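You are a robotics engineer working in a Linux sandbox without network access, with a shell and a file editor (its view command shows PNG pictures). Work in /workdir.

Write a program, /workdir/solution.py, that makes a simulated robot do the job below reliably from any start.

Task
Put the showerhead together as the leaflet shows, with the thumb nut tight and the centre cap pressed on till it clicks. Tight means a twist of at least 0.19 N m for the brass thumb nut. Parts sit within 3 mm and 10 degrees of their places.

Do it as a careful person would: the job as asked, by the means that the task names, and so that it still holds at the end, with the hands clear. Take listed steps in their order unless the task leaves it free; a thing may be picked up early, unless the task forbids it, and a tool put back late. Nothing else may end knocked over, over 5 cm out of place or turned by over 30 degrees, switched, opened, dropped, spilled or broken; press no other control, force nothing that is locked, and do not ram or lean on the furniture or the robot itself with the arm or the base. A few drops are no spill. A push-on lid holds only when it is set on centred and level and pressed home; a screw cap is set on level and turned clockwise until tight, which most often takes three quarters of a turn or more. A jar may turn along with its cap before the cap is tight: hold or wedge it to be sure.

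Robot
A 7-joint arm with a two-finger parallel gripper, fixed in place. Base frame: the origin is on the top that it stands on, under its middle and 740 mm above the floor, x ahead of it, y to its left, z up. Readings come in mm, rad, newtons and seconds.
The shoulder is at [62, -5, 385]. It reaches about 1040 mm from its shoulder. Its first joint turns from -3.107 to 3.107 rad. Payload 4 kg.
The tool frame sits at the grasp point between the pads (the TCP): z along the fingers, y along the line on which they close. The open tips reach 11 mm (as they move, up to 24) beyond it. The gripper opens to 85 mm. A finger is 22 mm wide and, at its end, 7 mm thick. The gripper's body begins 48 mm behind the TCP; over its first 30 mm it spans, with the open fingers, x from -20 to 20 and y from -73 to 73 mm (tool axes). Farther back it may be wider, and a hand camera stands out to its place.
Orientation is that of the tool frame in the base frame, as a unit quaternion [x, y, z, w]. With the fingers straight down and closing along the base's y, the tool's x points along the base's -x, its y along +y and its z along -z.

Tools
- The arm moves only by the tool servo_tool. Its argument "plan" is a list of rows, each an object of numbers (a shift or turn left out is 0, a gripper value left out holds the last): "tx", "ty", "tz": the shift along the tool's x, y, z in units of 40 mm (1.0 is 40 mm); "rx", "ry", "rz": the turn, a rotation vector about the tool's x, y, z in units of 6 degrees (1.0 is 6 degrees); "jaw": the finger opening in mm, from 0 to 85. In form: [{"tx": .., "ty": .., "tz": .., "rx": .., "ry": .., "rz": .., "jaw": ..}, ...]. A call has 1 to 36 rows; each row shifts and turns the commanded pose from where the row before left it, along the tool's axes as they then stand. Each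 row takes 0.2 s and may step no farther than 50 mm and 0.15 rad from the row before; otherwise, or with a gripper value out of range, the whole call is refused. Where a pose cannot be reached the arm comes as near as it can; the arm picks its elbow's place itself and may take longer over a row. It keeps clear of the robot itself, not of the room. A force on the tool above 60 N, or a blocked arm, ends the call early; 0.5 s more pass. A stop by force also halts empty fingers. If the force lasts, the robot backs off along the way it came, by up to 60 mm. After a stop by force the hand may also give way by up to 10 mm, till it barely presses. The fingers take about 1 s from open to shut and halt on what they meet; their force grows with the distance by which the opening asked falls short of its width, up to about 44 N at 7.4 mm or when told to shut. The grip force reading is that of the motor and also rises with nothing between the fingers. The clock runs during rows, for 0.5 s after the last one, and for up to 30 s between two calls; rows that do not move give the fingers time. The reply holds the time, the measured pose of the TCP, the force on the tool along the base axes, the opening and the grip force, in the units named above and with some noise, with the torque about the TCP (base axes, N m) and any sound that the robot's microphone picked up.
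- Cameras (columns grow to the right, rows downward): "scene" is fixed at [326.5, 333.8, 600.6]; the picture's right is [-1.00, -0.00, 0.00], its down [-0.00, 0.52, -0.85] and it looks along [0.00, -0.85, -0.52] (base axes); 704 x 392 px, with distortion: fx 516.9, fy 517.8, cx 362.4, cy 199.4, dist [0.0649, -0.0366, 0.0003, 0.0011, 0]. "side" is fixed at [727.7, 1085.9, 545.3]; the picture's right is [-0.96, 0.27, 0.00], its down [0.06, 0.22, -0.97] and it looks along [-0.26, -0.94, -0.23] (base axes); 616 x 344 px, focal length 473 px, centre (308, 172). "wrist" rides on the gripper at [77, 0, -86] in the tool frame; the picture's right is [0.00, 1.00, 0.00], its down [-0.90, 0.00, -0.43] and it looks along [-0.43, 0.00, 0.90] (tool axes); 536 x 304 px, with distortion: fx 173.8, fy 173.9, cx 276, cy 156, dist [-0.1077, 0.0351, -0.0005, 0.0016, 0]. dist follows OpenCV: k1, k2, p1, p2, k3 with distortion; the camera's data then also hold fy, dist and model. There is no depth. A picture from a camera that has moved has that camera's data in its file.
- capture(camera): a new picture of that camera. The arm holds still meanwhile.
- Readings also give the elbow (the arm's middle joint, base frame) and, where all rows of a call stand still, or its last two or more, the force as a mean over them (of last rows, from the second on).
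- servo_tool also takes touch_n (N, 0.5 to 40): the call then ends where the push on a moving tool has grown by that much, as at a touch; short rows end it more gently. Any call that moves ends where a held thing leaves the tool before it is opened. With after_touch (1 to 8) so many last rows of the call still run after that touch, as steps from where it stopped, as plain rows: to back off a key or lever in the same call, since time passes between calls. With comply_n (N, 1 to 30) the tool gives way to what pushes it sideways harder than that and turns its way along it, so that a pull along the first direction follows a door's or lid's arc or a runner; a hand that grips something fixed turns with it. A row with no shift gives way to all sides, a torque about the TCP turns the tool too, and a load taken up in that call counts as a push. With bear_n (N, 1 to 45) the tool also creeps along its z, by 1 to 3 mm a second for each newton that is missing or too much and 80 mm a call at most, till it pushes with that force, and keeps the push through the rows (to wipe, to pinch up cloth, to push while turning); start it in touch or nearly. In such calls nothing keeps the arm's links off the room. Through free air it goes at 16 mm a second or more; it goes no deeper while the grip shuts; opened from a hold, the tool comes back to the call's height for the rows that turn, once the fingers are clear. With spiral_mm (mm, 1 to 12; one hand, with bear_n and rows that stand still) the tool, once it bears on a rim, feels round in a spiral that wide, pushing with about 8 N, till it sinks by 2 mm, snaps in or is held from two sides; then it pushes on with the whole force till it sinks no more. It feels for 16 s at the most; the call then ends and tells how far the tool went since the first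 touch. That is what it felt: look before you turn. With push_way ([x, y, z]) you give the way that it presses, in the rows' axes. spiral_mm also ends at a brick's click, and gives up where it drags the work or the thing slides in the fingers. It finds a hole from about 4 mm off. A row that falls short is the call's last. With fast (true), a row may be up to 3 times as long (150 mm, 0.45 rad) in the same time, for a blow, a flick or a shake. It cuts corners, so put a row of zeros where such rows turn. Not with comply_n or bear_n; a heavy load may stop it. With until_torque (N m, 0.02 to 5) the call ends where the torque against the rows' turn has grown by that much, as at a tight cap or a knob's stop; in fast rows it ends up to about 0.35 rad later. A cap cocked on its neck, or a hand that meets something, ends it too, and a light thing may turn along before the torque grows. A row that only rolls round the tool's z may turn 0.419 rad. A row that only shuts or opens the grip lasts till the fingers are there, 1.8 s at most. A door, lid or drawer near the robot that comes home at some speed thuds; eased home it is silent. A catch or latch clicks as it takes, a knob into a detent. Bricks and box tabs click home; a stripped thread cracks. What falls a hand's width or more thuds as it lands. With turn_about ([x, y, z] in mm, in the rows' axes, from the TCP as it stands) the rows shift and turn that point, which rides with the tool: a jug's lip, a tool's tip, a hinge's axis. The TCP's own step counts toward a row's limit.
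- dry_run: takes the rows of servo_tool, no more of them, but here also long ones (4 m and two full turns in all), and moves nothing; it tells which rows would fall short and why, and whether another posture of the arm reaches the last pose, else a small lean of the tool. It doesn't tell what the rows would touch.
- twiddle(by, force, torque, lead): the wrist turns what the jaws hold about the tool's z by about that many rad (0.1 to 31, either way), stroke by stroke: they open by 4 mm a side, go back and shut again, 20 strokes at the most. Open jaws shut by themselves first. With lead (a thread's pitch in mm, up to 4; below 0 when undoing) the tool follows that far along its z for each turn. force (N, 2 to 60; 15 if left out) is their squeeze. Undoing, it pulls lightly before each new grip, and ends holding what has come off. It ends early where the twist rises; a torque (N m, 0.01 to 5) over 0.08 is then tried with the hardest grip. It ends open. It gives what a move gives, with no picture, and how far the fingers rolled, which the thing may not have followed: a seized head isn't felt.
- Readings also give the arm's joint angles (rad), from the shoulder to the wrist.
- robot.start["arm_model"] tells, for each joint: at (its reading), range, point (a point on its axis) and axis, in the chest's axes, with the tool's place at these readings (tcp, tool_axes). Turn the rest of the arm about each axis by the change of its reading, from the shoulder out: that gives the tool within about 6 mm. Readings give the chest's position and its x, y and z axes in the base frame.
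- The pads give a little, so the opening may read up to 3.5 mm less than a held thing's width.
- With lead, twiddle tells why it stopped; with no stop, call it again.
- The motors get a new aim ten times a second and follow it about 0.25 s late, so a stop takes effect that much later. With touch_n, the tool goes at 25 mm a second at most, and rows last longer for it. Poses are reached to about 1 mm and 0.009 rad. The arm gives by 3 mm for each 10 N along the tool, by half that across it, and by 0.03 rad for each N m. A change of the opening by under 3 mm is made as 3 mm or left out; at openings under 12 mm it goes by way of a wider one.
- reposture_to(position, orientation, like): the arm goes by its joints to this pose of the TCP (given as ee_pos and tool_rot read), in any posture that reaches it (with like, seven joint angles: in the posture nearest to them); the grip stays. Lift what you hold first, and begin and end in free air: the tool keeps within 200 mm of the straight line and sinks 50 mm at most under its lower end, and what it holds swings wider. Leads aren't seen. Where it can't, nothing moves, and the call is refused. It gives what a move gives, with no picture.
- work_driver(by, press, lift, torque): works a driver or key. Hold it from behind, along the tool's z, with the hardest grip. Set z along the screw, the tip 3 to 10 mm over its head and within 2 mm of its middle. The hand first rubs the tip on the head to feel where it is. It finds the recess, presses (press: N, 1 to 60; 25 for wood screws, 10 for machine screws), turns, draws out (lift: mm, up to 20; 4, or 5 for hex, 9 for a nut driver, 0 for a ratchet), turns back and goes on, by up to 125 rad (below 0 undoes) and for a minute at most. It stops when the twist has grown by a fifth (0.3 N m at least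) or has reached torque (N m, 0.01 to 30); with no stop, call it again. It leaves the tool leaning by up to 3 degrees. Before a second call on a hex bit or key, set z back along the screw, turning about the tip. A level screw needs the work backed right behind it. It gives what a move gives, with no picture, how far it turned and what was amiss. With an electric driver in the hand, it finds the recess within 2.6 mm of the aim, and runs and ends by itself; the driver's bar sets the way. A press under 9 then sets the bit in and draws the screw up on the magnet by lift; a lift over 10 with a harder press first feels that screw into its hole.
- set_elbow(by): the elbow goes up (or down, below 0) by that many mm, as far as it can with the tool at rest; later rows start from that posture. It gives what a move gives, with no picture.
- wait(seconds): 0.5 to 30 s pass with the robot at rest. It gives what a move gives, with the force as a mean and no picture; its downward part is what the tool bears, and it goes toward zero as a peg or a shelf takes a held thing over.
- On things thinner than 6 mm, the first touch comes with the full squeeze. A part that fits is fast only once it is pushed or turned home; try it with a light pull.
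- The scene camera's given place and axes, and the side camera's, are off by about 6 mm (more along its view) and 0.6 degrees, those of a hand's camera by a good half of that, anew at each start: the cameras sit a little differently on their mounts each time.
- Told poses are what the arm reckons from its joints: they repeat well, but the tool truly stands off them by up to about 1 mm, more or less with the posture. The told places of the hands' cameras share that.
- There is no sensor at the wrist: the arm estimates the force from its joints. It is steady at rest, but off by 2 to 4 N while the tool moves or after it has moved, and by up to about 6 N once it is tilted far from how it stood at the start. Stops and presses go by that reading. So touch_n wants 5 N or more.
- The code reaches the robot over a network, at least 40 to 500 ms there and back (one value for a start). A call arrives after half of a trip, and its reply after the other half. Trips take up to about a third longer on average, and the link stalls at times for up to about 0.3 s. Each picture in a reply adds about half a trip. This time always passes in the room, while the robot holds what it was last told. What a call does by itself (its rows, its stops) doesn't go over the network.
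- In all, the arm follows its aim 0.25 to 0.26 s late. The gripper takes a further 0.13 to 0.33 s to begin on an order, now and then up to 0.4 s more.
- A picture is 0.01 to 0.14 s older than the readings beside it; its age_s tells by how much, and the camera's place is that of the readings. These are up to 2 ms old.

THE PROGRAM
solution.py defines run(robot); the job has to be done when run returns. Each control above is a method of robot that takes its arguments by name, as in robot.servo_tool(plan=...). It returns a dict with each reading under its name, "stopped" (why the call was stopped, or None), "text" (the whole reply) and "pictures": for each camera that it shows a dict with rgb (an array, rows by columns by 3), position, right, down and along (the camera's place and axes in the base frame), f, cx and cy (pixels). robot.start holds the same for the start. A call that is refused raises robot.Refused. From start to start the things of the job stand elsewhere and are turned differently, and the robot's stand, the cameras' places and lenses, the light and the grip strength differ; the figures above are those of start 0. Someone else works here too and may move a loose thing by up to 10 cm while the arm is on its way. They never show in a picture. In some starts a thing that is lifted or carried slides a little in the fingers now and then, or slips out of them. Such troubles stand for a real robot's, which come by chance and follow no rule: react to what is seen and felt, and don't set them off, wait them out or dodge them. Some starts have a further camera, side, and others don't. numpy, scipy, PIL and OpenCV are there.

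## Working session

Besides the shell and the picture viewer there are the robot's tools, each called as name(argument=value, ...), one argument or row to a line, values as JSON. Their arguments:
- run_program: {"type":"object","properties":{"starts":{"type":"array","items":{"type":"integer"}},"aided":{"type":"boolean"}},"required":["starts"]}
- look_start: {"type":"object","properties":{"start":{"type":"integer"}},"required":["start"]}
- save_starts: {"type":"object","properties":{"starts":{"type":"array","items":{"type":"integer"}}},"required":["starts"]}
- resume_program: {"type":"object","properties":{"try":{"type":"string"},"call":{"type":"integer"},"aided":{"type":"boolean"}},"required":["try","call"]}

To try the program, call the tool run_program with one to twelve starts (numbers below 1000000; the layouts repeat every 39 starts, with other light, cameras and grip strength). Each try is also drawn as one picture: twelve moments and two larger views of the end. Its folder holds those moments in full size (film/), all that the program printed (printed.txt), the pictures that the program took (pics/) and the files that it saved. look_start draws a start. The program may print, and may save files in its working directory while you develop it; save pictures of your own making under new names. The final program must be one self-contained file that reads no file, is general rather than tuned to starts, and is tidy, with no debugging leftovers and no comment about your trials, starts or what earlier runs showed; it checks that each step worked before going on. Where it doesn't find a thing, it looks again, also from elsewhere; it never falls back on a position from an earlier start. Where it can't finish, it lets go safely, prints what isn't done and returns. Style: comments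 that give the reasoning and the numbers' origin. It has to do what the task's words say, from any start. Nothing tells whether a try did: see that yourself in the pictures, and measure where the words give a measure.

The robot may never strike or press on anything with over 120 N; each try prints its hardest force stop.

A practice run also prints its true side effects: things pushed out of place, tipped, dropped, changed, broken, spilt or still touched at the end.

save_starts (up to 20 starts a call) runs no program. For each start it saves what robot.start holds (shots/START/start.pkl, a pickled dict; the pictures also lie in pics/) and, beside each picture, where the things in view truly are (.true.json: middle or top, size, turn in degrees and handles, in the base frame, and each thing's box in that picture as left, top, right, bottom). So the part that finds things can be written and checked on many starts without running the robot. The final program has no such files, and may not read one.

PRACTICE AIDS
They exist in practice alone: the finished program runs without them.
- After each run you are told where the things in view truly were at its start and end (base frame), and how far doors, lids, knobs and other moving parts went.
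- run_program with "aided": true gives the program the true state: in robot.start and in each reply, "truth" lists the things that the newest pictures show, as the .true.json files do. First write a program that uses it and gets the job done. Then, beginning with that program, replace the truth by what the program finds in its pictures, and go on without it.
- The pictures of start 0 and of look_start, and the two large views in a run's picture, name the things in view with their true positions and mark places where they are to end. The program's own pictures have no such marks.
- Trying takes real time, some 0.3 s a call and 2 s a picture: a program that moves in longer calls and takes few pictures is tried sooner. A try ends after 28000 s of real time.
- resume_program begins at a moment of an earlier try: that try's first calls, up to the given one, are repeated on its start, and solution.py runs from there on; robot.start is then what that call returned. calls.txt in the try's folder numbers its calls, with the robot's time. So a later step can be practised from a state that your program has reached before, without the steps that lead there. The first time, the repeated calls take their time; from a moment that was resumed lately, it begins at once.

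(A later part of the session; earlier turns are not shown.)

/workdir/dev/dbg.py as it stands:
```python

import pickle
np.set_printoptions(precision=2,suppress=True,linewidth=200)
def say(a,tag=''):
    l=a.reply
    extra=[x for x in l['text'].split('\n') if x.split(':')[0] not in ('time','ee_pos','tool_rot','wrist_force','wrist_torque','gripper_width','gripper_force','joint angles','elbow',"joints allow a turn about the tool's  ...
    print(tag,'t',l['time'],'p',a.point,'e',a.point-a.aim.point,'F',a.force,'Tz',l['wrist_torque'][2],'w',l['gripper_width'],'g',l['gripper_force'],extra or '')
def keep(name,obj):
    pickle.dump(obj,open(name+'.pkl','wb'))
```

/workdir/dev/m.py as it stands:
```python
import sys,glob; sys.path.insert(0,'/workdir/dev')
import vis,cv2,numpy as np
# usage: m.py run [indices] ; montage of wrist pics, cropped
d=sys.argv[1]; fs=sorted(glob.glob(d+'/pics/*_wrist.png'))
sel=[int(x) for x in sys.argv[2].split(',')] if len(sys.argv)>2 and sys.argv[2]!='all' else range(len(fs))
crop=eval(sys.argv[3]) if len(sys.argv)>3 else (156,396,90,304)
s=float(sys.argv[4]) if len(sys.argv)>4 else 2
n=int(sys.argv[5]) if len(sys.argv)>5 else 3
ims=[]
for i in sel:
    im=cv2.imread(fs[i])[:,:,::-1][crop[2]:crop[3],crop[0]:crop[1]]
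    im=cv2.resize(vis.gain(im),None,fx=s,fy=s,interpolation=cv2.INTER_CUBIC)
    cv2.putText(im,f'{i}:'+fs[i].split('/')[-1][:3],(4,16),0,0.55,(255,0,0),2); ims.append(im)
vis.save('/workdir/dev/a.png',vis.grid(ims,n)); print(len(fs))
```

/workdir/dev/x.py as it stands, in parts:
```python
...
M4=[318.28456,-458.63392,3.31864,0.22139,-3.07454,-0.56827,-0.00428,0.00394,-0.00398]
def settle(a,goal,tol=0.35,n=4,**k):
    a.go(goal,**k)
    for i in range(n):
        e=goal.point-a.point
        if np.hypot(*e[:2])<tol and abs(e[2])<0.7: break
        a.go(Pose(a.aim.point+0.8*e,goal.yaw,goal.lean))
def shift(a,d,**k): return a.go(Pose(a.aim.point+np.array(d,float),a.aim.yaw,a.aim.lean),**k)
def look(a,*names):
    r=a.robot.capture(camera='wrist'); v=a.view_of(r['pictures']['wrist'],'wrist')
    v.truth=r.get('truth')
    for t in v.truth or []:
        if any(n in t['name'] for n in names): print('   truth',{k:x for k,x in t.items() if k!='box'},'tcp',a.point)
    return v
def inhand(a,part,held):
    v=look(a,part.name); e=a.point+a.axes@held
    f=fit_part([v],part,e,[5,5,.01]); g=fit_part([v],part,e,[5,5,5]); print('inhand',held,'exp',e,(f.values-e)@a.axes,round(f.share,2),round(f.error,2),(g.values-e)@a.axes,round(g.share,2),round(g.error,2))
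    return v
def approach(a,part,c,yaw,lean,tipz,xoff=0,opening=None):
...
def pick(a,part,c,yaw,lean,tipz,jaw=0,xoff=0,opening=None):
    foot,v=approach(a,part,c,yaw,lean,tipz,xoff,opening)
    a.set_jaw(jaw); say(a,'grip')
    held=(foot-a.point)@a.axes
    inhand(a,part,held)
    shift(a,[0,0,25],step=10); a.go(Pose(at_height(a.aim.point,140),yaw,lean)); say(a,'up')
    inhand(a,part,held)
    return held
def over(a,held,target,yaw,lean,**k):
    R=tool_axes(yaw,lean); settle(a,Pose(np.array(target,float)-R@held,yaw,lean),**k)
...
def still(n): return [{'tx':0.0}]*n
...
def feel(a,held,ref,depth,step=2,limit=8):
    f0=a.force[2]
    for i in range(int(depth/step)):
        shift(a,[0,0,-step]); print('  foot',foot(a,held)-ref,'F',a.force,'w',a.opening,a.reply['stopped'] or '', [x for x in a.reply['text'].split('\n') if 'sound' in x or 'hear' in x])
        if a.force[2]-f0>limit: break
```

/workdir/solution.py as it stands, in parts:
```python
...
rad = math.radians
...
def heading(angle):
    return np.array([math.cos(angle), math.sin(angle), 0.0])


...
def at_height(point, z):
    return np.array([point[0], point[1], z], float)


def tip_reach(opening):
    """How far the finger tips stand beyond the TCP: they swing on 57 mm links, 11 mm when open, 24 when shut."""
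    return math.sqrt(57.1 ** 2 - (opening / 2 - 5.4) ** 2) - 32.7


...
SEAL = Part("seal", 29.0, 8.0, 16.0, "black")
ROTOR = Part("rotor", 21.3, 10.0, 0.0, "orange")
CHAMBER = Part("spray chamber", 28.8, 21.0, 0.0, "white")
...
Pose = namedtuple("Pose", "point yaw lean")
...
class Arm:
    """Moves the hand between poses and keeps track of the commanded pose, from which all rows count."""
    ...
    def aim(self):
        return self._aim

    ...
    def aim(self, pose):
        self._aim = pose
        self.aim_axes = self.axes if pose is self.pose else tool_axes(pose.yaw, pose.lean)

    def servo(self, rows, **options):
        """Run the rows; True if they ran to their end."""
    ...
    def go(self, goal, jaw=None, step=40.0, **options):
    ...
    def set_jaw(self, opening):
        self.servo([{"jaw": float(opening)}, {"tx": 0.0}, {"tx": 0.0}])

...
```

```bash
cd /workdir; d=$(ls -dt runs/*|head -1); echo $d; sed "s/'size': \[[^]]*\], //; s/'name': //" $d/log.txt; ls $d/pics | grep -c wrist.png
```

```text
runs/009_start4
above t 45.9 p [ 297.1 -462.7   80.9] e [ 0.66  0.49 -0.2 ] F [ 2.5 -0.2  0.5] Tz 0.1 w 0.0 g 29.4 
  foot [-16.18  -3.21  54.32] F [ 3.2 -1.1  0.2] w 0.0  []
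  foot [-15.98  -3.31  52.22] F [ 3.1 -1.7  0.3] w 0.0  []
  foot [-16.18  -3.01  50.42] F [ 2.3 -2.6  0.2] w 0.0  []
  foot [-15.83  -3.05  49.44] F [ 1.8 -1.9  2.6] w 0.0  []
  foot [-15.83  -3.1   49.34] F [ 1.2 -0.7  7. ] w 0.0  []
  foot [-15.83  -3.1   49.34] F [ 0.5  0.6 10.6] w 0.0  []
  foot [-15.83  -3.29  49.34] F [-0.2  2.1 15.7] w 0.0  []
  foot [-15.68  -3.53  49.35] F [-0.6  2.6 18. ] w 0.0  []
  foot [-15.79  -3.78  48.95] F [-1.2  3.5 22.3] w 0.0  []
  foot [-15.78  -3.75  48.85] F [-1.7  3.8 25.4] w 0.0  []
   truth {'green flow limiter', 'centre': [303.0, -463.0, 40.0], 'yaw': -100.0, 'tilt': 1, 'foot_top_z': [31.0, 50.0]} tcp [ 296.4 -463.4   73.1]
   truth {'green flow limiter', 'centre': [302.0, -462.0, 41.0], 'yaw': -100.0, 'tilt': 0, 'foot_top_z': [31.0, 50.0]} tcp [ 296.7 -462.6  130.2]
   truth {'black seal', 'centre': [358.0, -602.0, 20.0], 'yaw': 120.0, 'tilt': 0, 'foot_top_z': [16.0, 24.0]} tcp [ 319.7 -534.6  129.5]
top Fit(values=array([ 357.14, -600.52,   16.  ]), share=0.9390243902439024, error=0.3276260352459359)
down t 71.2 p [ 357.  -600.6   36.8] e [-0.18  0.66 -0.6 ] F [ 2.2 -0.3 -0.8] Tz -0.05 w 76.4 g 0.1 
jaw54 t 73.3 p [ 357.  -600.4   36.4] e [-0.18  0.86 -1.  ] F [ 2.17 -0.21 -0.83] Tz -0.07 w 55.2 g 1.0 
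up t 74.5 p [ 357.7 -599.7   49.2] e [ 0.52  1.56 -0.2 ] F [ 1.9  0.3 -1.3] Tz -0.08 w 54.5 g 0.1 
   truth {'black seal', 'centre': [359.0, -601.0, 20.0], 'yaw': 120.0, 'tilt': 0, 'foot_top_z': [16.0, 24.0]} tcp [ 357.7 -599.7   49.2]
inhand [ 0.11 -0.23 20.8 ] exp [ 357.84 -599.62   28.4 ] [ 2.36  0.09 -0.01] 0.12 0.71 [ 1.21 -0.24  4.39] 0.15 0.57
   truth {'black seal', 'centre': [360.0, -602.0, 20.0], 'yaw': 120.0, 'tilt': 0, 'foot_top_z': [16.0, 24.0]} tcp [ 358.1 -601.3   43.7]
jaw51 t 80.2 p [ 358.1 -601.7   44.5] e [ 0.92 -0.44  7.1 ] F [1.24 0.51 0.76] Tz 0.13 w 51.7 g 0.9 
up t 81.4 p [ 357.2 -600.5   49.1] e [ 0.02  0.76 -0.3 ] F [ 2.3 -0.1  0.4] Tz 0.07 w 51.7 g 0.1 
   truth {'black seal', 'centre': [359.0, -602.0, 20.0], 'yaw': 120.0, 'tilt': 0, 'foot_top_z': [16.0, 24.0]} tcp [ 357.2 -600.5   49.1]
inhand [ 0.11 -0.23 20.8 ] exp [ 357.47 -600.45   28.3 ] [ 2.93 -1.3  -0.  ] 0.13 0.68 [ 1.99 -1.04  2.27] 0.16 0.52
   truth {'black seal', 'centre': [360.0, -604.0, 20.0], 'yaw': 120.0, 'tilt': 0, 'foot_top_z': [16.0, 24.0]} tcp [ 358.3 -602.3   44.2]
jaw48 t 87.7 p [ 358.4 -602.5   44.7] e [ 1.22 -1.24  7.3 ] F [1.83 0.27 0.4 ] Tz 0.14 w 48.4 g 0.6 
up t 88.8 p [ 357.7 -600.1   48.2] e [ 0.52  1.16 -1.2 ] F [ 2.5  1.  -0.1] Tz 0.16 w 48.4 g 0.1 
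   truth {'black seal', 'centre': [360.0, -603.0, 20.0], 'yaw': 120.0, 'tilt': 0, 'foot_top_z': [16.0, 24.0]} tcp [ 357.7 -600.1   48.2]
inhand [ 0.11 -0.23 20.8 ] exp [ 357.81 -600.     27.4 ] [0.27 1.48 0.  ] 0.11 0.59 [  5.86   0.42 -12.58] 0.13 0.37
   truth {'black seal', 'centre': [360.0, -604.0, 20.0], 'yaw': 120.0, 'tilt': 0, 'foot_top_z': [16.0, 24.0]} tcp [ 358.1 -601.4   44.7]
jaw44 t 95.0 p [ 358.5 -601.6   45.6] e [ 1.32 -0.34  8.2 ] F [3.05 0.89 0.44] Tz 0.11 w 44.4 g 0.1 
up t 96.1 p [ 357.  -600.4   48.4] e [-0.18  0.86 -1.  ] F [ 3.6  0.3 -1.2] Tz 0.04 w 44.4 g 0.0 
   truth {'black seal', 'centre': [360.0, -603.0, 20.0], 'yaw': 120.0, 'tilt': 0, 'foot_top_z': [16.0, 24.0]} tcp [ 357.  -600.4   48.4]
inhand [ 0.11 -0.23 20.8 ] exp [ 357.22 -600.36   27.6 ] [-0.98  0.95  0.  ] 0.08 0.73 [  6.15  -1.22 -14.21] 0.11 0.5
   truth {'black seal', 'centre': [361.0, -605.0, 20.0], 'yaw': 120.0, 'tilt': 0, 'foot_top_z': [16.0, 24.0]} tcp [ 358.3 -602.3   45.5]
up t 105.2 p [ 357.7 -600.5  139.7] e [ 0.52  0.76 -0.3 ] F [1.1 1.2 0.1] Tz 0.01 w 48.4 g 0.0 
   truth {'black seal', 'centre': [361.0, -605.0, 20.0], 'yaw': 120.0, 'tilt': 0, 'foot_top_z': [16.0, 24.0]} tcp [ 357.7 -600.5  139.7]
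inhand [ 0.11 -0.23 20.8 ] exp [ 357.94 -600.43  118.9 ] [-0.7  -0.23  0.  ] 0.15 0.43 [ 0.99  1.3  -2.8 ] 0.19 0.43
over t 109.1 p [ 318.2 -458.6  131.1] e [0.33 0.7  0.05] F [ 1.8 -0.7 -0.1] Tz 0.14 w 48.4 g 0.1 
   truth {'black seal', 'centre': [361.0, -605.0, 20.0], 'yaw': 120.0, 'tilt': 0, 'foot_top_z': [16.0, 24.0]} tcp [ 318.2 -458.6  131.1]
inhand [ 0.11 -0.23 20.8 ] exp [ 318.44 -458.67  110.3 ] [ 2.21 -0.11  0.  ] 0.11 0.27 [-17.15  -0.8   36.83] 0.1 0.2
over t 115.2 p [ 318.  -459.3   75.2] e [-0.1   0.82 -0.01] F [ 1.3 -0.7 -0.3] Tz 0.07 w 48.4 g 0.0 
   truth {'black seal', 'centre': [361.0, -605.0, 20.0], 'yaw': 120.0, 'tilt': 0, 'foot_top_z': [16.0, 24.0]} tcp [ 318.  -459.3   75.2]
inhand [ 0.11 -0.23 20.8 ] exp [ 318.24 -459.37   54.4 ] [-0.08 -0.97  0.  ] 0.12 0.44 [-2.82  0.05  5.01] 0.13 0.45
  foot [-0.2  -0.44 51.9 ] F [ 1.4 -0.4  0.2] w 48.4  []
  foot [-0.1  -0.54 49.9 ] F [ 1.6 -0.7  0.9] w 48.4  []
  foot [-0.04 -0.24 48.1 ] F [ 1.6 -0.8  0.9] w 48.4  []
  foot [ 0.06 -0.74 45.9 ] F [ 1.6 -1.1  0.4] w 48.4  []
  foot [ 0.16 -0.94 43.8 ] F [ 0.9 -0.7 -0.2] w 48.4  []
  foot [ 0.26 -0.74 41.8 ] F [ 1.1 -1.5 -0.7] w 48.4  []
  foot [ 0.26 -0.74 39.7 ] F [ 1.8 -1.5 -1.3] w 48.4  []
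  foot [ 0.1  -1.04 38.1 ] F [ 1.9 -1.8  0.1] w 48.4  []
  foot [ 0.2  -1.14 37.6 ] F [ 1.6 -1.8  2.3] w 48.9  []
  foot [-0.07 -0.67 35.3 ] F [ 2.5 -3.1  1.7] w 48.9  []
  foot [-0.04 -0.64 35.3 ] F [ 1.6 -1.5  6.1] w 48.9  []
   truth {'black seal', 'centre': [361.0, -605.0, 20.0], 'yaw': 120.0, 'tilt': 0, 'foot_top_z': [16.0, 24.0]} tcp [ 318.  -459.2   56.1]
inhand [ 0.11 -0.23 20.8 ] exp [ 318.24 -459.27   35.3 ] [ 2.57 -1.55  0.  ] 0.28 0.69 [ 1.3  -1.54  3.05] 0.31 0.64
open t 128.8 p [ 317.9 -459.2   56.1] e [-0.2   0.92  2.89] F [ 2.99 -2.42 -0.48] Tz 0.34 w 58.0 g 0.1 
   truth {'black seal', 'centre': [361.0, -605.0, 20.0], 'yaw': 120.0, 'tilt': 0, 'foot_top_z': [16.0, 24.0]} tcp [ 317.9 -459.2   56.1]
inhand [ 0.11 -0.23 20.8 ] exp [ 318.14 -459.27   35.3 ] [ 2.73 -1.56  0.  ] 0.29 0.64 [-0.94 -0.24  5.47] 0.4 0.29
open t 131.1 p [ 317.9 -459.2   56. ] e [-0.2   0.92  2.79] F [ 3.06 -2.36 -0.67] Tz 0.36 w 70.0 g 0.1 
   truth {'black seal', 'centre': [361.0, -605.0, 20.0], 'yaw': 120.0, 'tilt': 0, 'foot_top_z': [16.0, 24.0]} tcp [ 317.9 -459.2   56. ]
inhand [ 0.11 -0.23 20.8 ] exp [ 318.14 -459.27   35.2 ] [ 2.58 -1.7   0.  ] 0.24 0.55 [-1.14 -0.32  5.6 ] 0.32 0.3
   truth {'black seal', 'centre': [361.0, -605.0, 20.0], 'yaw': 120.0, 'tilt': 0, 'foot_top_z': [16.0, 24.0]} tcp [ 317.7 -458.7  123.1]
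18
```

```bash
cd /workdir; cat > dev/e7.py <<'E'
def run(robot):
    a=Arm(robot); a.mount=np.array(M4[3:]); B=np.array([*M4[:2],0]); by=M4[2]
    c,v=approach(a,SEAL,(358,-602),rad(-60),0,0.0)
    held=(c-a.point)@a.axes
    for j in (52,48,44,36):
        a.set_jaw(j); say(a,f'jaw{j}')
        shift(a,[0,0,12],step=6); say(a,'up'); v=inhand(a,SEAL,held)
        z=[t for t in v.truth if 'seal' in t['name']][0]['centre'][2]
        if z>26: break
        a.set_jaw(70); shift(a,[0,0,-12],step=6); say(a,'down')
    shift(a,[0,0,25],step=10); a.go(Pose(at_height(a.aim.point,140),a.aim.yaw,0)); say(a,'up'); inhand(a,SEAL,held)
    over(a,held,at_height(B,110),by+rad(90),0); say(a,'over'); inhand(a,SEAL,held)
    over(a,held,at_height(B,54),by+rad(90),0,step=15); say(a,'over'); inhand(a,SEAL,held)
    feel(a,held,B,24,limit=5); inhand(a,SEAL,held)
    a.set_jaw(58); say(a,'open'); inhand(a,SEAL,held)
    a.set_jaw(70); say(a,'open'); inhand(a,SEAL,held)
    shift(a,[0,0,70],step=15); look(a,'seal')
E
cat src/p*.py dev/dbg.py dev/x.py dev/e7.py > solution.py
cat > dev/l.sh <<'E'
d=$(ls -dt /workdir/runs/*|head -1); echo $d; sed "s/'size': \[[^]]*\], //; s/'name': //; s/'foot_top_z'/z/; s/'centre'/c/" $d/log.txt; ls $d/pics | grep -c wrist.png
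E
```

```text
(no output)
```

resume_program(
  try="runs/008_start4",
  call=35,
  aided=true,
)

```text
start 4: the program ran to its end; ended at 107 s after 58 calls; force stops 0; side effects: none; picture: runs/010_start4/film.png
truly, at the start (base frame, mm): green flow limiter middle [293.0, -359.0, 10.0], turned -73.0 degrees; black seal middle [358.0, -602.0, 20.0], turned 120.0 degrees; orange rotor middle [489.0, -548.0, 5.0], turned 133.0 degrees; white spray chamber middle [388.0, -352.0, 11.0], turned 114.0 degrees; blue nozzle mat middle [397.0, -669.0, 25.0], turned 140.0 degrees; chrome face plate middle [436.0, -737.0, 22.0], turned 105.0 degrees; brass thumb nut middle [208.0, -365.0, 5.0], turned 54.0 degrees; white centre cap middle [114.0, -313.0, 7.0], turned 27.0 degrees; leaflet middle [35.0, -691.0, 133.0], turned 131.0 degrees
truly, at the end (base frame, mm): green flow limiter middle [302.0, -462.0, 41.0], turned -100.0 degrees; black seal middle [357.0, -601.0, 20.0], turned 120.0 degrees; orange rotor middle [489.0, -548.0, 5.0], turned 133.0 degrees; white spray chamber middle [388.0, -352.0, 11.0], turned 114.0 degrees; blue nozzle mat middle [399.0, -667.0, 25.0], turned 139.0 degrees; chrome face plate middle [437.0, -735.0, 22.0], turned 104.0 degrees; brass thumb nut middle [208.0, -365.0, 5.0], turned 54.0 degrees; white centre cap middle [114.0, -313.0, 7.0], turned 27.0 degrees; oak peg board middle [399.0, -667.0, 13.0], turned 119.0 degrees; leaflet middle [35.0, -691.0, 133.0], turned 131.0 degrees
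```

```bash
cd /workdir; sh dev/l.sh
```

```text
/workdir/runs/010_start4
   truth {'black seal', c: [358.0, -602.0, 20.0], 'yaw': 120.0, 'tilt': 0, z: [16.0, 24.0]} tcp [ 320.4 -536.   130.3]
top Fit(values=array([ 357.1 , -600.74,   16.  ]), share=0.9512195121951219, error=0.34051577950077594)
down t 51.5 p [ 356.8 -600.8   35.4] e [ 0.89  0.15 -0.27] F [ 0.2 -1.   1. ] Tz 0.07 w 76.0 g 0.1 
jaw52 t 53.5 p [ 356.8 -600.9   36.5] e [0.89 0.05 0.83] F [ 0.19 -1.09  1.04] Tz 0.0 w 52.4 g 0.9 
up t 54.6 p [ 356.7 -600.9   47.6] e [ 0.79  0.05 -0.07] F [ 1.3 -0.9 -1.4] Tz -0.05 w 52.4 g 1.0 
   truth {'black seal', c: [358.0, -602.0, 20.0], 'yaw': 120.0, 'tilt': 0, z: [16.0, 24.0]} tcp [ 356.7 -600.9   47.6]
inhand [ 0.15 -0.2  19.41] exp [ 357.   -600.84   28.2 ] [ 2.02  0.33 -0.01] 0.11 0.7 [0.61 0.07 2.96] 0.12 0.61
down t 58.1 p [ 356.4 -601.4   36. ] e [ 0.49 -0.45  0.33] F [ 1.  -2.1 -0.8] Tz 0.12 w 70.0 g 0.1 
jaw48 t 59.9 p [ 356.9 -601.8   37.1] e [ 0.99 -0.85  1.43] F [ 1.27 -2.08  0.38] Tz 0.11 w 48.4 g 1.6 
up t 61.1 p [ 356.7 -600.7   47.2] e [ 0.79  0.25 -0.47] F [ 1.1 -2.3 -1. ] Tz -0.03 w 48.4 g 0.7 
   truth {'black seal', c: [358.0, -601.0, 20.0], 'yaw': 120.0, 'tilt': 0, z: [16.0, 24.0]} tcp [ 356.7 -600.7   47.2]
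inhand [ 0.15 -0.2  19.41] exp [ 357.   -600.64   27.8 ] [ 1.94  1.57 -0.01] 0.12 0.94 [1.18 1.41 2.75] 0.1 0.82
down t 64.5 p [ 356.6 -600.9   35.5] e [ 0.69  0.05 -0.17] F [ 2.4 -1.2  0. ] Tz 0.11 w 70.0 g 0.1 
jaw44 t 66.6 p [ 356.5 -601.8   37.7] e [ 0.59 -0.85  2.03] F [ 2.38 -1.08  1.14] Tz 0.1 w 44.8 g 1.6 
up t 67.8 p [ 356.2 -600.9   47. ] e [ 0.29  0.05 -0.67] F [ 2.7 -0.3 -0.5] Tz -0.03 w 44.4 g 0.7 
   truth {'black seal', c: [358.0, -601.0, 20.0], 'yaw': 120.0, 'tilt': 0, z: [16.0, 24.0]} tcp [ 356.2 -600.9   47. ]
inhand [ 0.15 -0.2  19.41] exp [ 356.5  -600.84   27.6 ] [ 1.42 -2.    0.01] 0.14 0.61 [-0.65 -1.51  4.38] 0.14 0.79
down t 71.4 p [ 356.6 -601.5   35.7] e [ 0.69 -0.55  0.03] F [ 2.4 -0.8  0.8] Tz 0.18 w 70.0 g 0.1 
jaw36 t 73.5 p [ 356.7 -602.6   38.5] e [ 0.79 -1.65  2.83] F [ 1.9  -0.84  2.8 ] Tz 0.12 w 36.8 g 2.7 
up t 74.7 p [ 356.4 -600.7   47.3] e [ 0.49  0.25 -0.37] F [ 2.2  0.1 -0.2] Tz -0.06 w 36.8 g 1.7 
   truth {'black seal', c: [357.0, -601.0, 20.0], 'yaw': 120.0, 'tilt': 0, z: [16.0, 24.0]} tcp [ 356.4 -600.7   47.3]
inhand [ 0.15 -0.2  19.41] exp [ 356.7  -600.64   27.9 ] [ 1.06 -1.39  0.  ] 0.13 0.87 [-3.61 -1.14  8.92] 0.18 0.56
down t 78.2 p [ 357.5 -600.7   35.6] e [ 1.59  0.25 -0.07] F [2.4 0.4 0.7] Tz 0.19 w 70.0 g 0.1 
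up t 80.8 p [ 355.8 -601.1  140. ] e [-0.11 -0.15  0.  ] F [1.2 1.2 0.6] Tz 0.26 w 70.0 g 0.0 
   truth {'black seal', c: [357.0, -601.0, 20.0], 'yaw': 120.0, 'tilt': 0, z: [16.0, 24.0]} tcp [ 355.8 -601.1  140. ]
inhand [ 0.15 -0.2  19.41] exp [ 356.1  -601.04  120.6 ] [-0.69 -1.12  0.01] 0.14 0.8 [-0.65  1.67  0.2 ] 0.13 0.69
over t 83.7 p [ 318.  -458.6  129.8] e [-0.28 -0.31  0.95] F [ 2.3 -0.7 -1.6] Tz 0.14 w 70.0 g 0.1 
   truth {'black seal', c: [357.0, -601.0, 20.0], 'yaw': 120.0, 'tilt': 0, z: [16.0, 24.0]} tcp [ 318.  -458.6  129.8]
inhand [ 0.15 -0.2  19.41] exp [ 318.3  -458.68  110.4 ] [ 1.   -2.9   0.01] 0.1 0.69 [-0.32 -3.55  1.49] 0.06 1.11
over t 86.8 p [ 318.4 -458.5   73.9] e [0.6  0.35 0.41] F [ 1.8 -1.4  0.4] Tz 0.15 w 70.0 g 0.0 
   truth {'black seal', c: [357.0, -601.0, 20.0], 'yaw': 120.0, 'tilt': 0, z: [16.0, 24.0]} tcp [ 318.4 -458.5   73.9]
inhand [ 0.15 -0.2  19.41] exp [ 318.7  -458.58   54.5 ] [ 0.69 -2.36  0.01] 0.1 0.68 [-0.17 -2.85  2.23] 0.13 0.63
  foot [ 0.41  0.25 51.9 ] F [ 1.9 -1.5  0.6] w 70.0  []
  foot [ 0.21  0.15 49.8 ] F [ 1.3 -1.1  1.1] w 70.0  []
  foot [ 0.41 -0.25 47.7 ] F [ 1.5 -1.3  0.4] w 70.0  []
  foot [ 0.31 -0.15 46.9 ] F [ 1.8 -1.5  0.9] w 70.0  []
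  foot [ 0.51 -0.15 44.8 ] F [ 1.4 -1.9  0.7] w 70.0  []
  foot [ 0.41 -0.75 42.5 ] F [ 1.5 -0.7  0.7] w 70.0  []
  foot [ 0.51 -0.15 40.5 ] F [ 1.8 -0.1  0.6] w 70.0  []
  foot [ 0.41 -0.35 38.2 ] F [2.1 0.  0.9] w 70.0  []
  foot [ 0.41 -0.35 36.  ] F [1.4 0.3 1. ] w 70.0  []
  foot [ 0.41 -0.15 34.1 ] F [1.4 0.2 0.3] w 70.0  []
  foot [ 0.21 -0.25 32.4 ] F [1.6 0.5 0.6] w 70.0  []
  foot [ 0.43 -0.33 32.09] F [1.3 1.3 3.8] w 70.0  []
   truth {'black seal', c: [357.0, -601.0, 20.0], 'yaw': 120.0, 'tilt': 0, z: [16.0, 24.0]} tcp [ 318.5 -458.9   51.5]
inhand [ 0.15 -0.2  19.41] exp [ 318.71 -458.96   32.09] [ 1.47 -0.42 -0.  ] 0.27 0.61 [ 0.96 -0.5   0.74] 0.27 0.58
open t 101.7 p [ 318.9 -459.7   54.1] e [ 1.1  -0.85  4.61] F [0.76 2.16 7.05] Tz 0.12 w 59.2 g 1.8 
   truth {'black seal', c: [357.0, -601.0, 20.0], 'yaw': 120.0, 'tilt': 0, z: [16.0, 24.0]} tcp [ 318.9 -459.7   54.1]
inhand [ 0.15 -0.2  19.41] exp [ 319.17 -459.81   34.7 ] [ 1.46 -0.53  0.  ] 0.25 0.76 [-2.21  0.75  5.4 ] 0.37 0.31
open t 104.3 p [ 319.2 -459.6   54.4] e [ 1.4  -0.75  4.91] F [1.51 0.83 0.07] Tz 0.26 w 70.4 g 0.0 
   truth {'black seal', c: [357.0, -601.0, 20.0], 'yaw': 120.0, 'tilt': 0, z: [16.0, 24.0]} tcp [ 319.2 -459.6   54.4]
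inhand [ 0.15 -0.2  19.41] exp [ 319.47 -459.71   35.  ] [ 1.35  2.1  -0.01] 0.29 0.49 [-2.51  0.75  5.89] 0.32 0.3
   truth {'black seal', c: [357.0, -601.0, 20.0], 'yaw': 120.0, 'tilt': 0, z: [16.0, 24.0]} tcp [ 317.6 -459.1  119.8]
12
```

```bash
cd /workdir; python3 dev/m.py runs/010_start4 1,2,3,4 "(206,346,110,250)" 3 4; ls runs/010_start4/film
```

```text
12
00_37s.png
01_43s.png
02_48s.png
03_53s.png
04_60s.png
05_67s.png
06_80s.png
07_86s.png
08_91s.png
09_97s.png
10_104s.png
11_107s.png
```

View /workdir/dev/a.png

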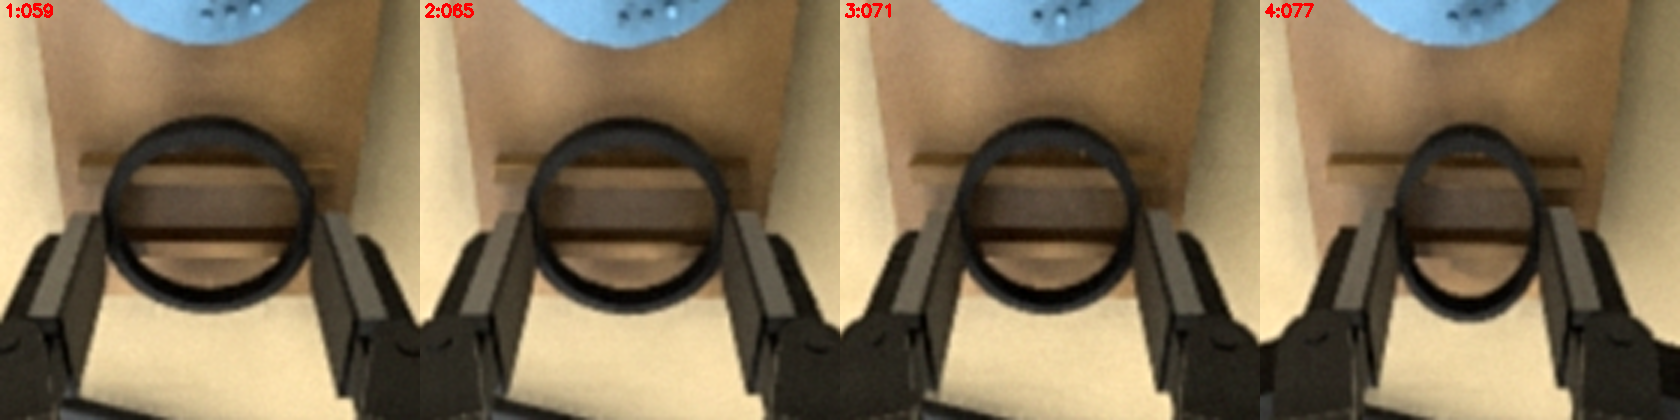

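```bash
cd /workdir; cat > dev/e7.py <<'E'
def run(robot):
    a=Arm(robot); a.mount=np.array(M4[3:]); B=np.array([*M4[:2],0]); by=M4[2]
    y=rad(-60)
    c,v=approach(a,SEAL,(358,-602),y,0,25.0,opening=24)
    def to(p,**k): settle(a,Pose(np.array(p,float),y,0),**k)
    # inside
    to(at_height(c,19+tip_reach(32)),step=8); say(a,'in'); look(a,'seal')
    for j in (28,32,36,40):
        a.set_jaw(j); say(a,f'jaw{j}'); look(a,'seal')
    for k in range(2):
        shift(a,[0,0,6],step=3); say(a,'up'); look(a,'seal')
    shift(a,[0,0,-12],step=3); a.set_jaw(24); say(a,'rel'); shift(a,[0,0,25],step=8); look(a,'seal')
    # wall
    side=heading(y+rad(90))
    a.set_jaw(18); to(at_height(c+25.5*side,65)); to(at_height(c+25.5*side,18+24.4),step=8); say(a,'wall'); look(a,'seal')
    a.set_jaw(0); say(a,'grip'); look(a,'seal')
    for k in range(2):
        shift(a,[0,0,6],step=3); say(a,'up'); look(a,'seal')
    shift(a,[0,0,-12],step=3); a.set_jaw(18); say(a,'rel'); shift(a,[0,0,25],step=8); look(a,'seal')
    # outside
    a.set_jaw(72); to(at_height(c,65)); to(at_height(c,17+22),step=8)
    a.set_jaw(40); say(a,'grip'); a.servo(still(10)); say(a,'grip'); look(a,'seal')
    for k in range(4):
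        shift(a,[0,0,2],step=0.5); say(a,'up'); look(a,'seal')
    shift(a,[0,0,-8],step=3); a.set_jaw(72); say(a,'rel')
E
cat src/p*.py dev/dbg.py dev/x.py dev/e7.py > solution.py
```

```text
(no output)
```

resume_program(
  try="runs/008_start4",
  call=35,
  aided=true,
)

```text
start 4: the program ran to its end; ended at 120 s after 71 calls; force stops 0; side effects: none; picture: runs/011_start4/film.png
truly, at the start (base frame, mm): green flow limiter middle [293.0, -359.0, 10.0], turned -73.0 degrees; black seal middle [358.0, -602.0, 20.0], turned 120.0 degrees; orange rotor middle [489.0, -548.0, 5.0], turned 133.0 degrees; white spray chamber middle [388.0, -352.0, 11.0], turned 114.0 degrees; blue nozzle mat middle [397.0, -669.0, 25.0], turned 140.0 degrees; chrome face plate middle [436.0, -737.0, 22.0], turned 105.0 degrees; brass thumb nut middle [208.0, -365.0, 5.0], turned 54.0 degrees; white centre cap middle [114.0, -313.0, 7.0], turned 27.0 degrees; leaflet middle [35.0, -691.0, 133.0], turned 131.0 degrees
truly, at the end (base frame, mm): green flow limiter middle [302.0, -462.0, 41.0], turned -100.0 degrees; black seal middle [359.0, -603.0, 20.0], turned 122.0 degrees; orange rotor middle [489.0, -548.0, 5.0], turned 133.0 degrees; white spray chamber middle [388.0, -352.0, 11.0], turned 114.0 degrees; blue nozzle mat middle [398.0, -670.0, 25.0], turned 140.0 degrees; chrome face plate middle [437.0, -738.0, 22.0], turned 105.0 degrees; brass thumb nut middle [208.0, -365.0, 5.0], turned 54.0 degrees; white centre cap middle [114.0, -313.0, 7.0], turned 27.0 degrees; oak peg board middle [398.0, -670.0, 13.0], turned 120.0 degrees; leaflet middle [35.0, -691.0, 133.0], turned 131.0 degrees
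```

```bash
cd /workdir; sh dev/l.sh; python3 dev/m.py $(ls -dt runs/*|head -1) all "(186,366,110,250)" 1.8 5
```

```text
/workdir/runs/011_start4
   truth {'black seal', c: [358.0, -602.0, 20.0], 'yaw': 120.0, 'tilt': 0, z: [16.0, 24.0]} tcp [ 319.4 -536.   130.3]
top Fit(values=array([ 357.18, -600.75,   16.  ]), share=0.9695121951219512, error=0.2936586946302079)
down t 51.9 p [ 357.1 -601.    60.2] e [ 0.74 -0.61 -0.32] F [ 2.7 -0.8  0.2] Tz 0.14 w 22.4 g 0.1 
in t 57.1 p [ 357.8 -601.1   41.9] e [ 1.34 -0.43 -0.45] F [ 1.  -0.5 -1.4] Tz -0.05 w 22.4 g 0.0 
   truth {'black seal', c: [358.0, -602.0, 20.0], 'yaw': 120.0, 'tilt': 0, z: [16.0, 24.0]} tcp [ 357.8 -601.1   41.9]
jaw28 t 59.3 p [ 357.8 -601.    41.9] e [ 1.34 -0.33 -0.45] F [ 0.89 -0.53 -1.4 ] Tz -0.06 w 28.4 g 0.1 
   truth {'black seal', c: [358.0, -602.0, 20.0], 'yaw': 120.0, 'tilt': 0, z: [16.0, 24.0]} tcp [ 357.8 -601.    41.9]
jaw32 t 61.0 p [ 357.8 -601.1   42. ] e [ 1.34 -0.43 -0.35] F [ 0.9  -0.57 -1.39] Tz -0.07 w 32.1 g 0.2 
   truth {'black seal', c: [358.0, -601.0, 20.0], 'yaw': 120.0, 'tilt': 0, z: [16.0, 24.0]} tcp [ 357.8 -601.1   42. ]
jaw36 t 63.2 p [ 357.8 -601.    41.9] e [ 1.34 -0.33 -0.45] F [ 0.91 -0.61 -1.51] Tz -0.06 w 35.6 g 0.1 
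   truth {'black seal', c: [358.0, -601.0, 20.0], 'yaw': 120.0, 'tilt': 0, z: [16.0, 25.0]} tcp [ 357.8 -601.    41.9]
jaw40 t 65.2 p [ 357.8 -601.    41.9] e [ 1.34 -0.33 -0.45] F [ 0.93 -0.59 -1.56] Tz -0.07 w 40.5 g 0.1 
   truth {'black seal', c: [358.0, -601.0, 21.0], 'yaw': 120.0, 'tilt': 0, z: [17.0, 25.0]} tcp [ 357.8 -601.    41.9]
up t 66.8 p [ 357.3 -600.2   47.8] e [ 0.84  0.47 -0.55] F [ 0.6 -0.9 -1.9] Tz 0.01 w 40.5 g 0.2 
   truth {'black seal', c: [358.0, -600.0, 27.0], 'yaw': 120.0, 'tilt': 0, z: [23.0, 31.0]} tcp [ 357.3 -600.2   47.8]
up t 68.3 p [ 357.1 -601.2   54.5] e [ 0.64 -0.53  0.15] F [ 1.4 -1.2 -1.3] Tz 0.02 w 40.5 g 0.0 
   truth {'black seal', c: [358.0, -601.0, 34.0], 'yaw': 120.0, 'tilt': 0, z: [29.0, 38.0]} tcp [ 357.1 -601.2   54.5]
rel t 72.2 p [ 357.1 -600.4   42. ] e [ 0.64  0.27 -0.35] F [ 1.48 -1.89  0.95] Tz 0.1 w 23.9 g 0.1 
   truth {'black seal', c: [357.0, -600.0, 20.0], 'yaw': 120.0, 'tilt': 0, z: [16.0, 24.0]} tcp [ 357.2 -601.1   67.5]
wall t 83.9 p [ 379.1 -588.3   42.3] e [ 0.3  -0.54 -0.58] F [1.2 0.  0.8] Tz 0.22 w 18.1 g 0.1 
   truth {'black seal', c: [357.0, -600.0, 20.0], 'yaw': 120.0, 'tilt': 0, z: [16.0, 24.0]} tcp [ 379.1 -588.3   42.3]
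grip t 86.3 p [ 380.1 -588.2   42.4] e [ 1.3  -0.44 -0.48] F [0.83 0.13 0.75] Tz 0.25 w 6.0 g 34.4 
   truth {'black seal', c: [358.0, -601.0, 20.0], 'yaw': 122.0, 'tilt': 0, z: [16.0, 24.0]} tcp [ 380.1 -588.2   42.4]
up t 87.9 p [ 379.9 -588.2   48.9] e [ 1.1  -0.44  0.02] F [ 1.2  0.5 -0.7] Tz 0.22 w 6.0 g 34.8 
   truth {'black seal', c: [358.0, -601.0, 26.0], 'yaw': 122.0, 'tilt': 0, z: [22.0, 31.0]} tcp [ 379.9 -588.2   48.9]
up t 89.5 p [ 380.  -588.1   55.1] e [ 1.2  -0.34  0.22] F [0.5 0.6 0. ] Tz 0.03 w 6.0 g 34.7 
   truth {'black seal', c: [358.0, -601.0, 33.0], 'yaw': 122.0, 'tilt': 0, z: [29.0, 37.0]} tcp [ 380.  -588.1   55.1]
rel t 93.1 p [ 379.6 -588.4   42.1] e [ 0.8  -0.64 -0.78] F [ 0.67 -0.36  0.75] Tz 0.26 w 18.1 g 0.1 
   truth {'black seal', c: [358.0, -602.0, 20.0], 'yaw': 122.0, 'tilt': 0, z: [16.0, 24.0]} tcp [ 379.3 -588.1   67.9]
grip t 104.9 p [ 357.5 -600.8   39.4] e [ 1.   -0.37 -0.64] F [ 1.42 -2.07 -0.26] Tz 0.14 w 40.7 g 0.8 
grip t 107.7 p [ 357.4 -600.8   39.2] e [ 0.9  -0.37 -0.84] F [ 1.38 -1.89 -0.56] Tz 0.14 w 40.7 g 1.4 
   truth {'black seal', c: [358.0, -601.0, 20.0], 'yaw': 122.0, 'tilt': 0, z: [16.0, 24.0]} tcp [ 357.4 -600.8   39.2]
up t 109.6 p [ 357.5 -600.7   41.8] e [ 1.   -0.27 -0.24] F [ 1.1 -1.6 -1. ] Tz 0.04 w 41.2 g 0.6 
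   truth {'black seal', c: [358.0, -601.0, 20.0], 'yaw': 122.0, 'tilt': 0, z: [16.0, 24.0]} tcp [ 357.5 -600.7   41.8]
up t 111.6 p [ 357.4 -601.    43.7] e [ 0.9  -0.57 -0.34] F [ 1.5 -1.1 -1.3] Tz 0.12 w 40.5 g 0.6 
   truth {'black seal', c: [359.0, -601.0, 20.0], 'yaw': 122.0, 'tilt': 0, z: [16.0, 24.0]} tcp [ 357.4 -601.    43.7]
up t 113.5 p [ 357.6 -601.4   46.3] e [ 1.1  -0.97  0.26] F [1.3 0.7 0.7] Tz -0.06 w 40.5 g 0.0 
   truth {'black seal', c: [359.0, -602.0, 20.0], 'yaw': 122.0, 'tilt': 0, z: [16.0, 24.0]} tcp [ 357.6 -601.4   46.3]
up t 115.5 p [ 357.7 -601.1   47. ] e [ 1.2  -0.67 -1.04] F [ 1.6 -0.4 -1.4] Tz 0.0 w 40.5 g 0.0 
   truth {'black seal', c: [359.0, -602.0, 20.0], 'yaw': 122.0, 'tilt': 0, z: [16.0, 24.0]} tcp [ 357.7 -601.1   47. ]
rel t 119.8 p [ 358.1 -602.3   46.2] e [ 1.6  -1.87  6.16] F [ 1.59 -0.3  -1.01] Tz 0.2 w 72.4 g 0.0 
19
19
```

View /workdir/dev/a.png

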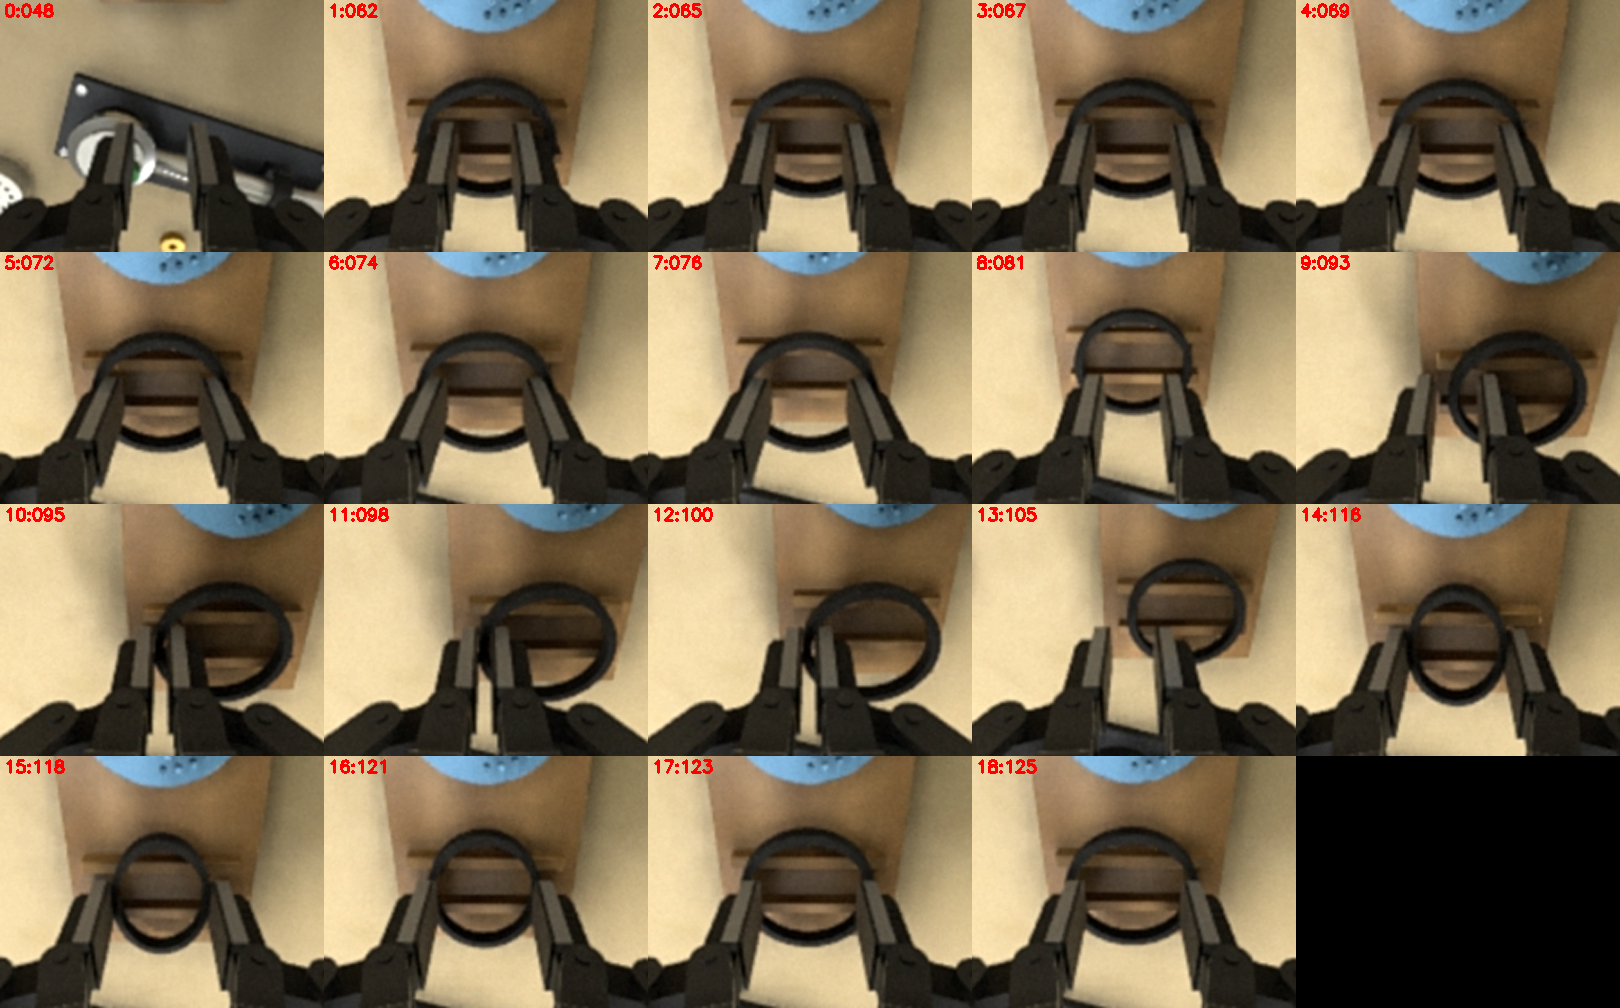

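```bash
cd /workdir; cat > dev/e7.py <<'E'
def run(robot):
    a=Arm(robot); a.mount=np.array(M4[3:]); B=np.array([*M4[:2],0]); by=M4[2]
    y=rad(-60)
    c,v=approach(a,SEAL,(358,-602),y,0,25.0,opening=22)
    def to(p,**k): settle(a,Pose(np.array(p,float),y,0),**k)
    to(at_height(c,18+tip_reach(32)),step=8); say(a,'in')
    a.set_jaw(38); say(a,'grip'); held=(c-a.point)@a.axes; look(a,'seal')
    shift(a,[0,0,25],step=10); a.go(Pose(at_height(a.aim.point,140),a.aim.yaw,0)); say(a,'up'); inhand(a,SEAL,held)
    over(a,held,at_height(B,110),by,0); say(a,'over'); inhand(a,SEAL,held)
    over(a,held,at_height(B,46),by,0,step=15); say(a,'over'); inhand(a,SEAL,held)
    feel(a,held,B,24,limit=5); inhand(a,SEAL,held)
    a.set_jaw(24); say(a,'open'); look(a,'seal')
    shift(a,[0,0,14],step=7); look(a,'seal'); a.set_jaw(48)
    feel(a,np.array([0,0,tip_reach(48)]),B,24,limit=12); look(a,'seal')
    shift(a,[0,0,70],step=15); look(a,'seal')
    for part,c,tz,z in ((ROTOR,(489,-548),2,70),(CHAMBER,(388,-352),10,62)):
        held=pick(a,part,c,rad(-60),0,tz,jaw=2*part.radius-6)
        over(a,held,at_height(B,100),rad(-60),0); say(a,'over'); inhand(a,part,held)
        over(a,held,at_height(B,z),rad(-60),0,step=6,touch_n=8); say(a,'over')
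        feel(a,held,B,30,limit=8); inhand(a,part,held)
        a.set_jaw(2*part.radius+12); say(a,'open'); look(a,part.name)
        shift(a,[0,0,70],step=15); look(a,part.name)
E
cat src/p*.py dev/dbg.py dev/x.py dev/e7.py > solution.py
```

```text
(no output)
```

resume_program(
  try="runs/008_start4",
  call=35,
  aided=true,
)

```text
start 4: the program ran to its end; ended at 188 s after 134 calls; force stops 0; side effects: none; picture: runs/012_start4/film.png
truly, at the start (base frame, mm): green flow limiter middle [293.0, -359.0, 10.0], turned -73.0 degrees; black seal middle [358.0, -602.0, 20.0], turned 120.0 degrees; orange rotor middle [489.0, -548.0, 5.0], turned 133.0 degrees; white spray chamber middle [388.0, -352.0, 11.0], turned 114.0 degrees; blue nozzle mat middle [397.0, -669.0, 25.0], turned 140.0 degrees; chrome face plate middle [436.0, -737.0, 22.0], turned 105.0 degrees; brass thumb nut middle [208.0, -365.0, 5.0], turned 54.0 degrees; white centre cap middle [114.0, -313.0, 7.0], turned 27.0 degrees; leaflet middle [35.0, -691.0, 133.0], turned 131.0 degrees
truly, at the end (base frame, mm): black seal middle [319.0, -459.0, 39.0], turned 11.0 degrees; orange rotor middle [319.0, -460.0, 55.0], turned 134.0 degrees; white spray chamber middle [319.0, -459.0, 54.0], turned 114.0 degrees; blue nozzle mat middle [397.0, -669.0, 25.0], turned 140.0 degrees; chrome face plate middle [436.0, -736.0, 22.0], turned 105.0 degrees; brass thumb nut middle [208.0, -365.0, 5.0], turned 54.0 degrees; white centre cap middle [114.0, -313.0, 7.0], turned 27.0 degrees; oak peg board middle [397.0, -669.0, 13.0], turned 120.0 degrees; leaflet middle [35.0, -691.0, 133.0], turned 131.0 degrees
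```

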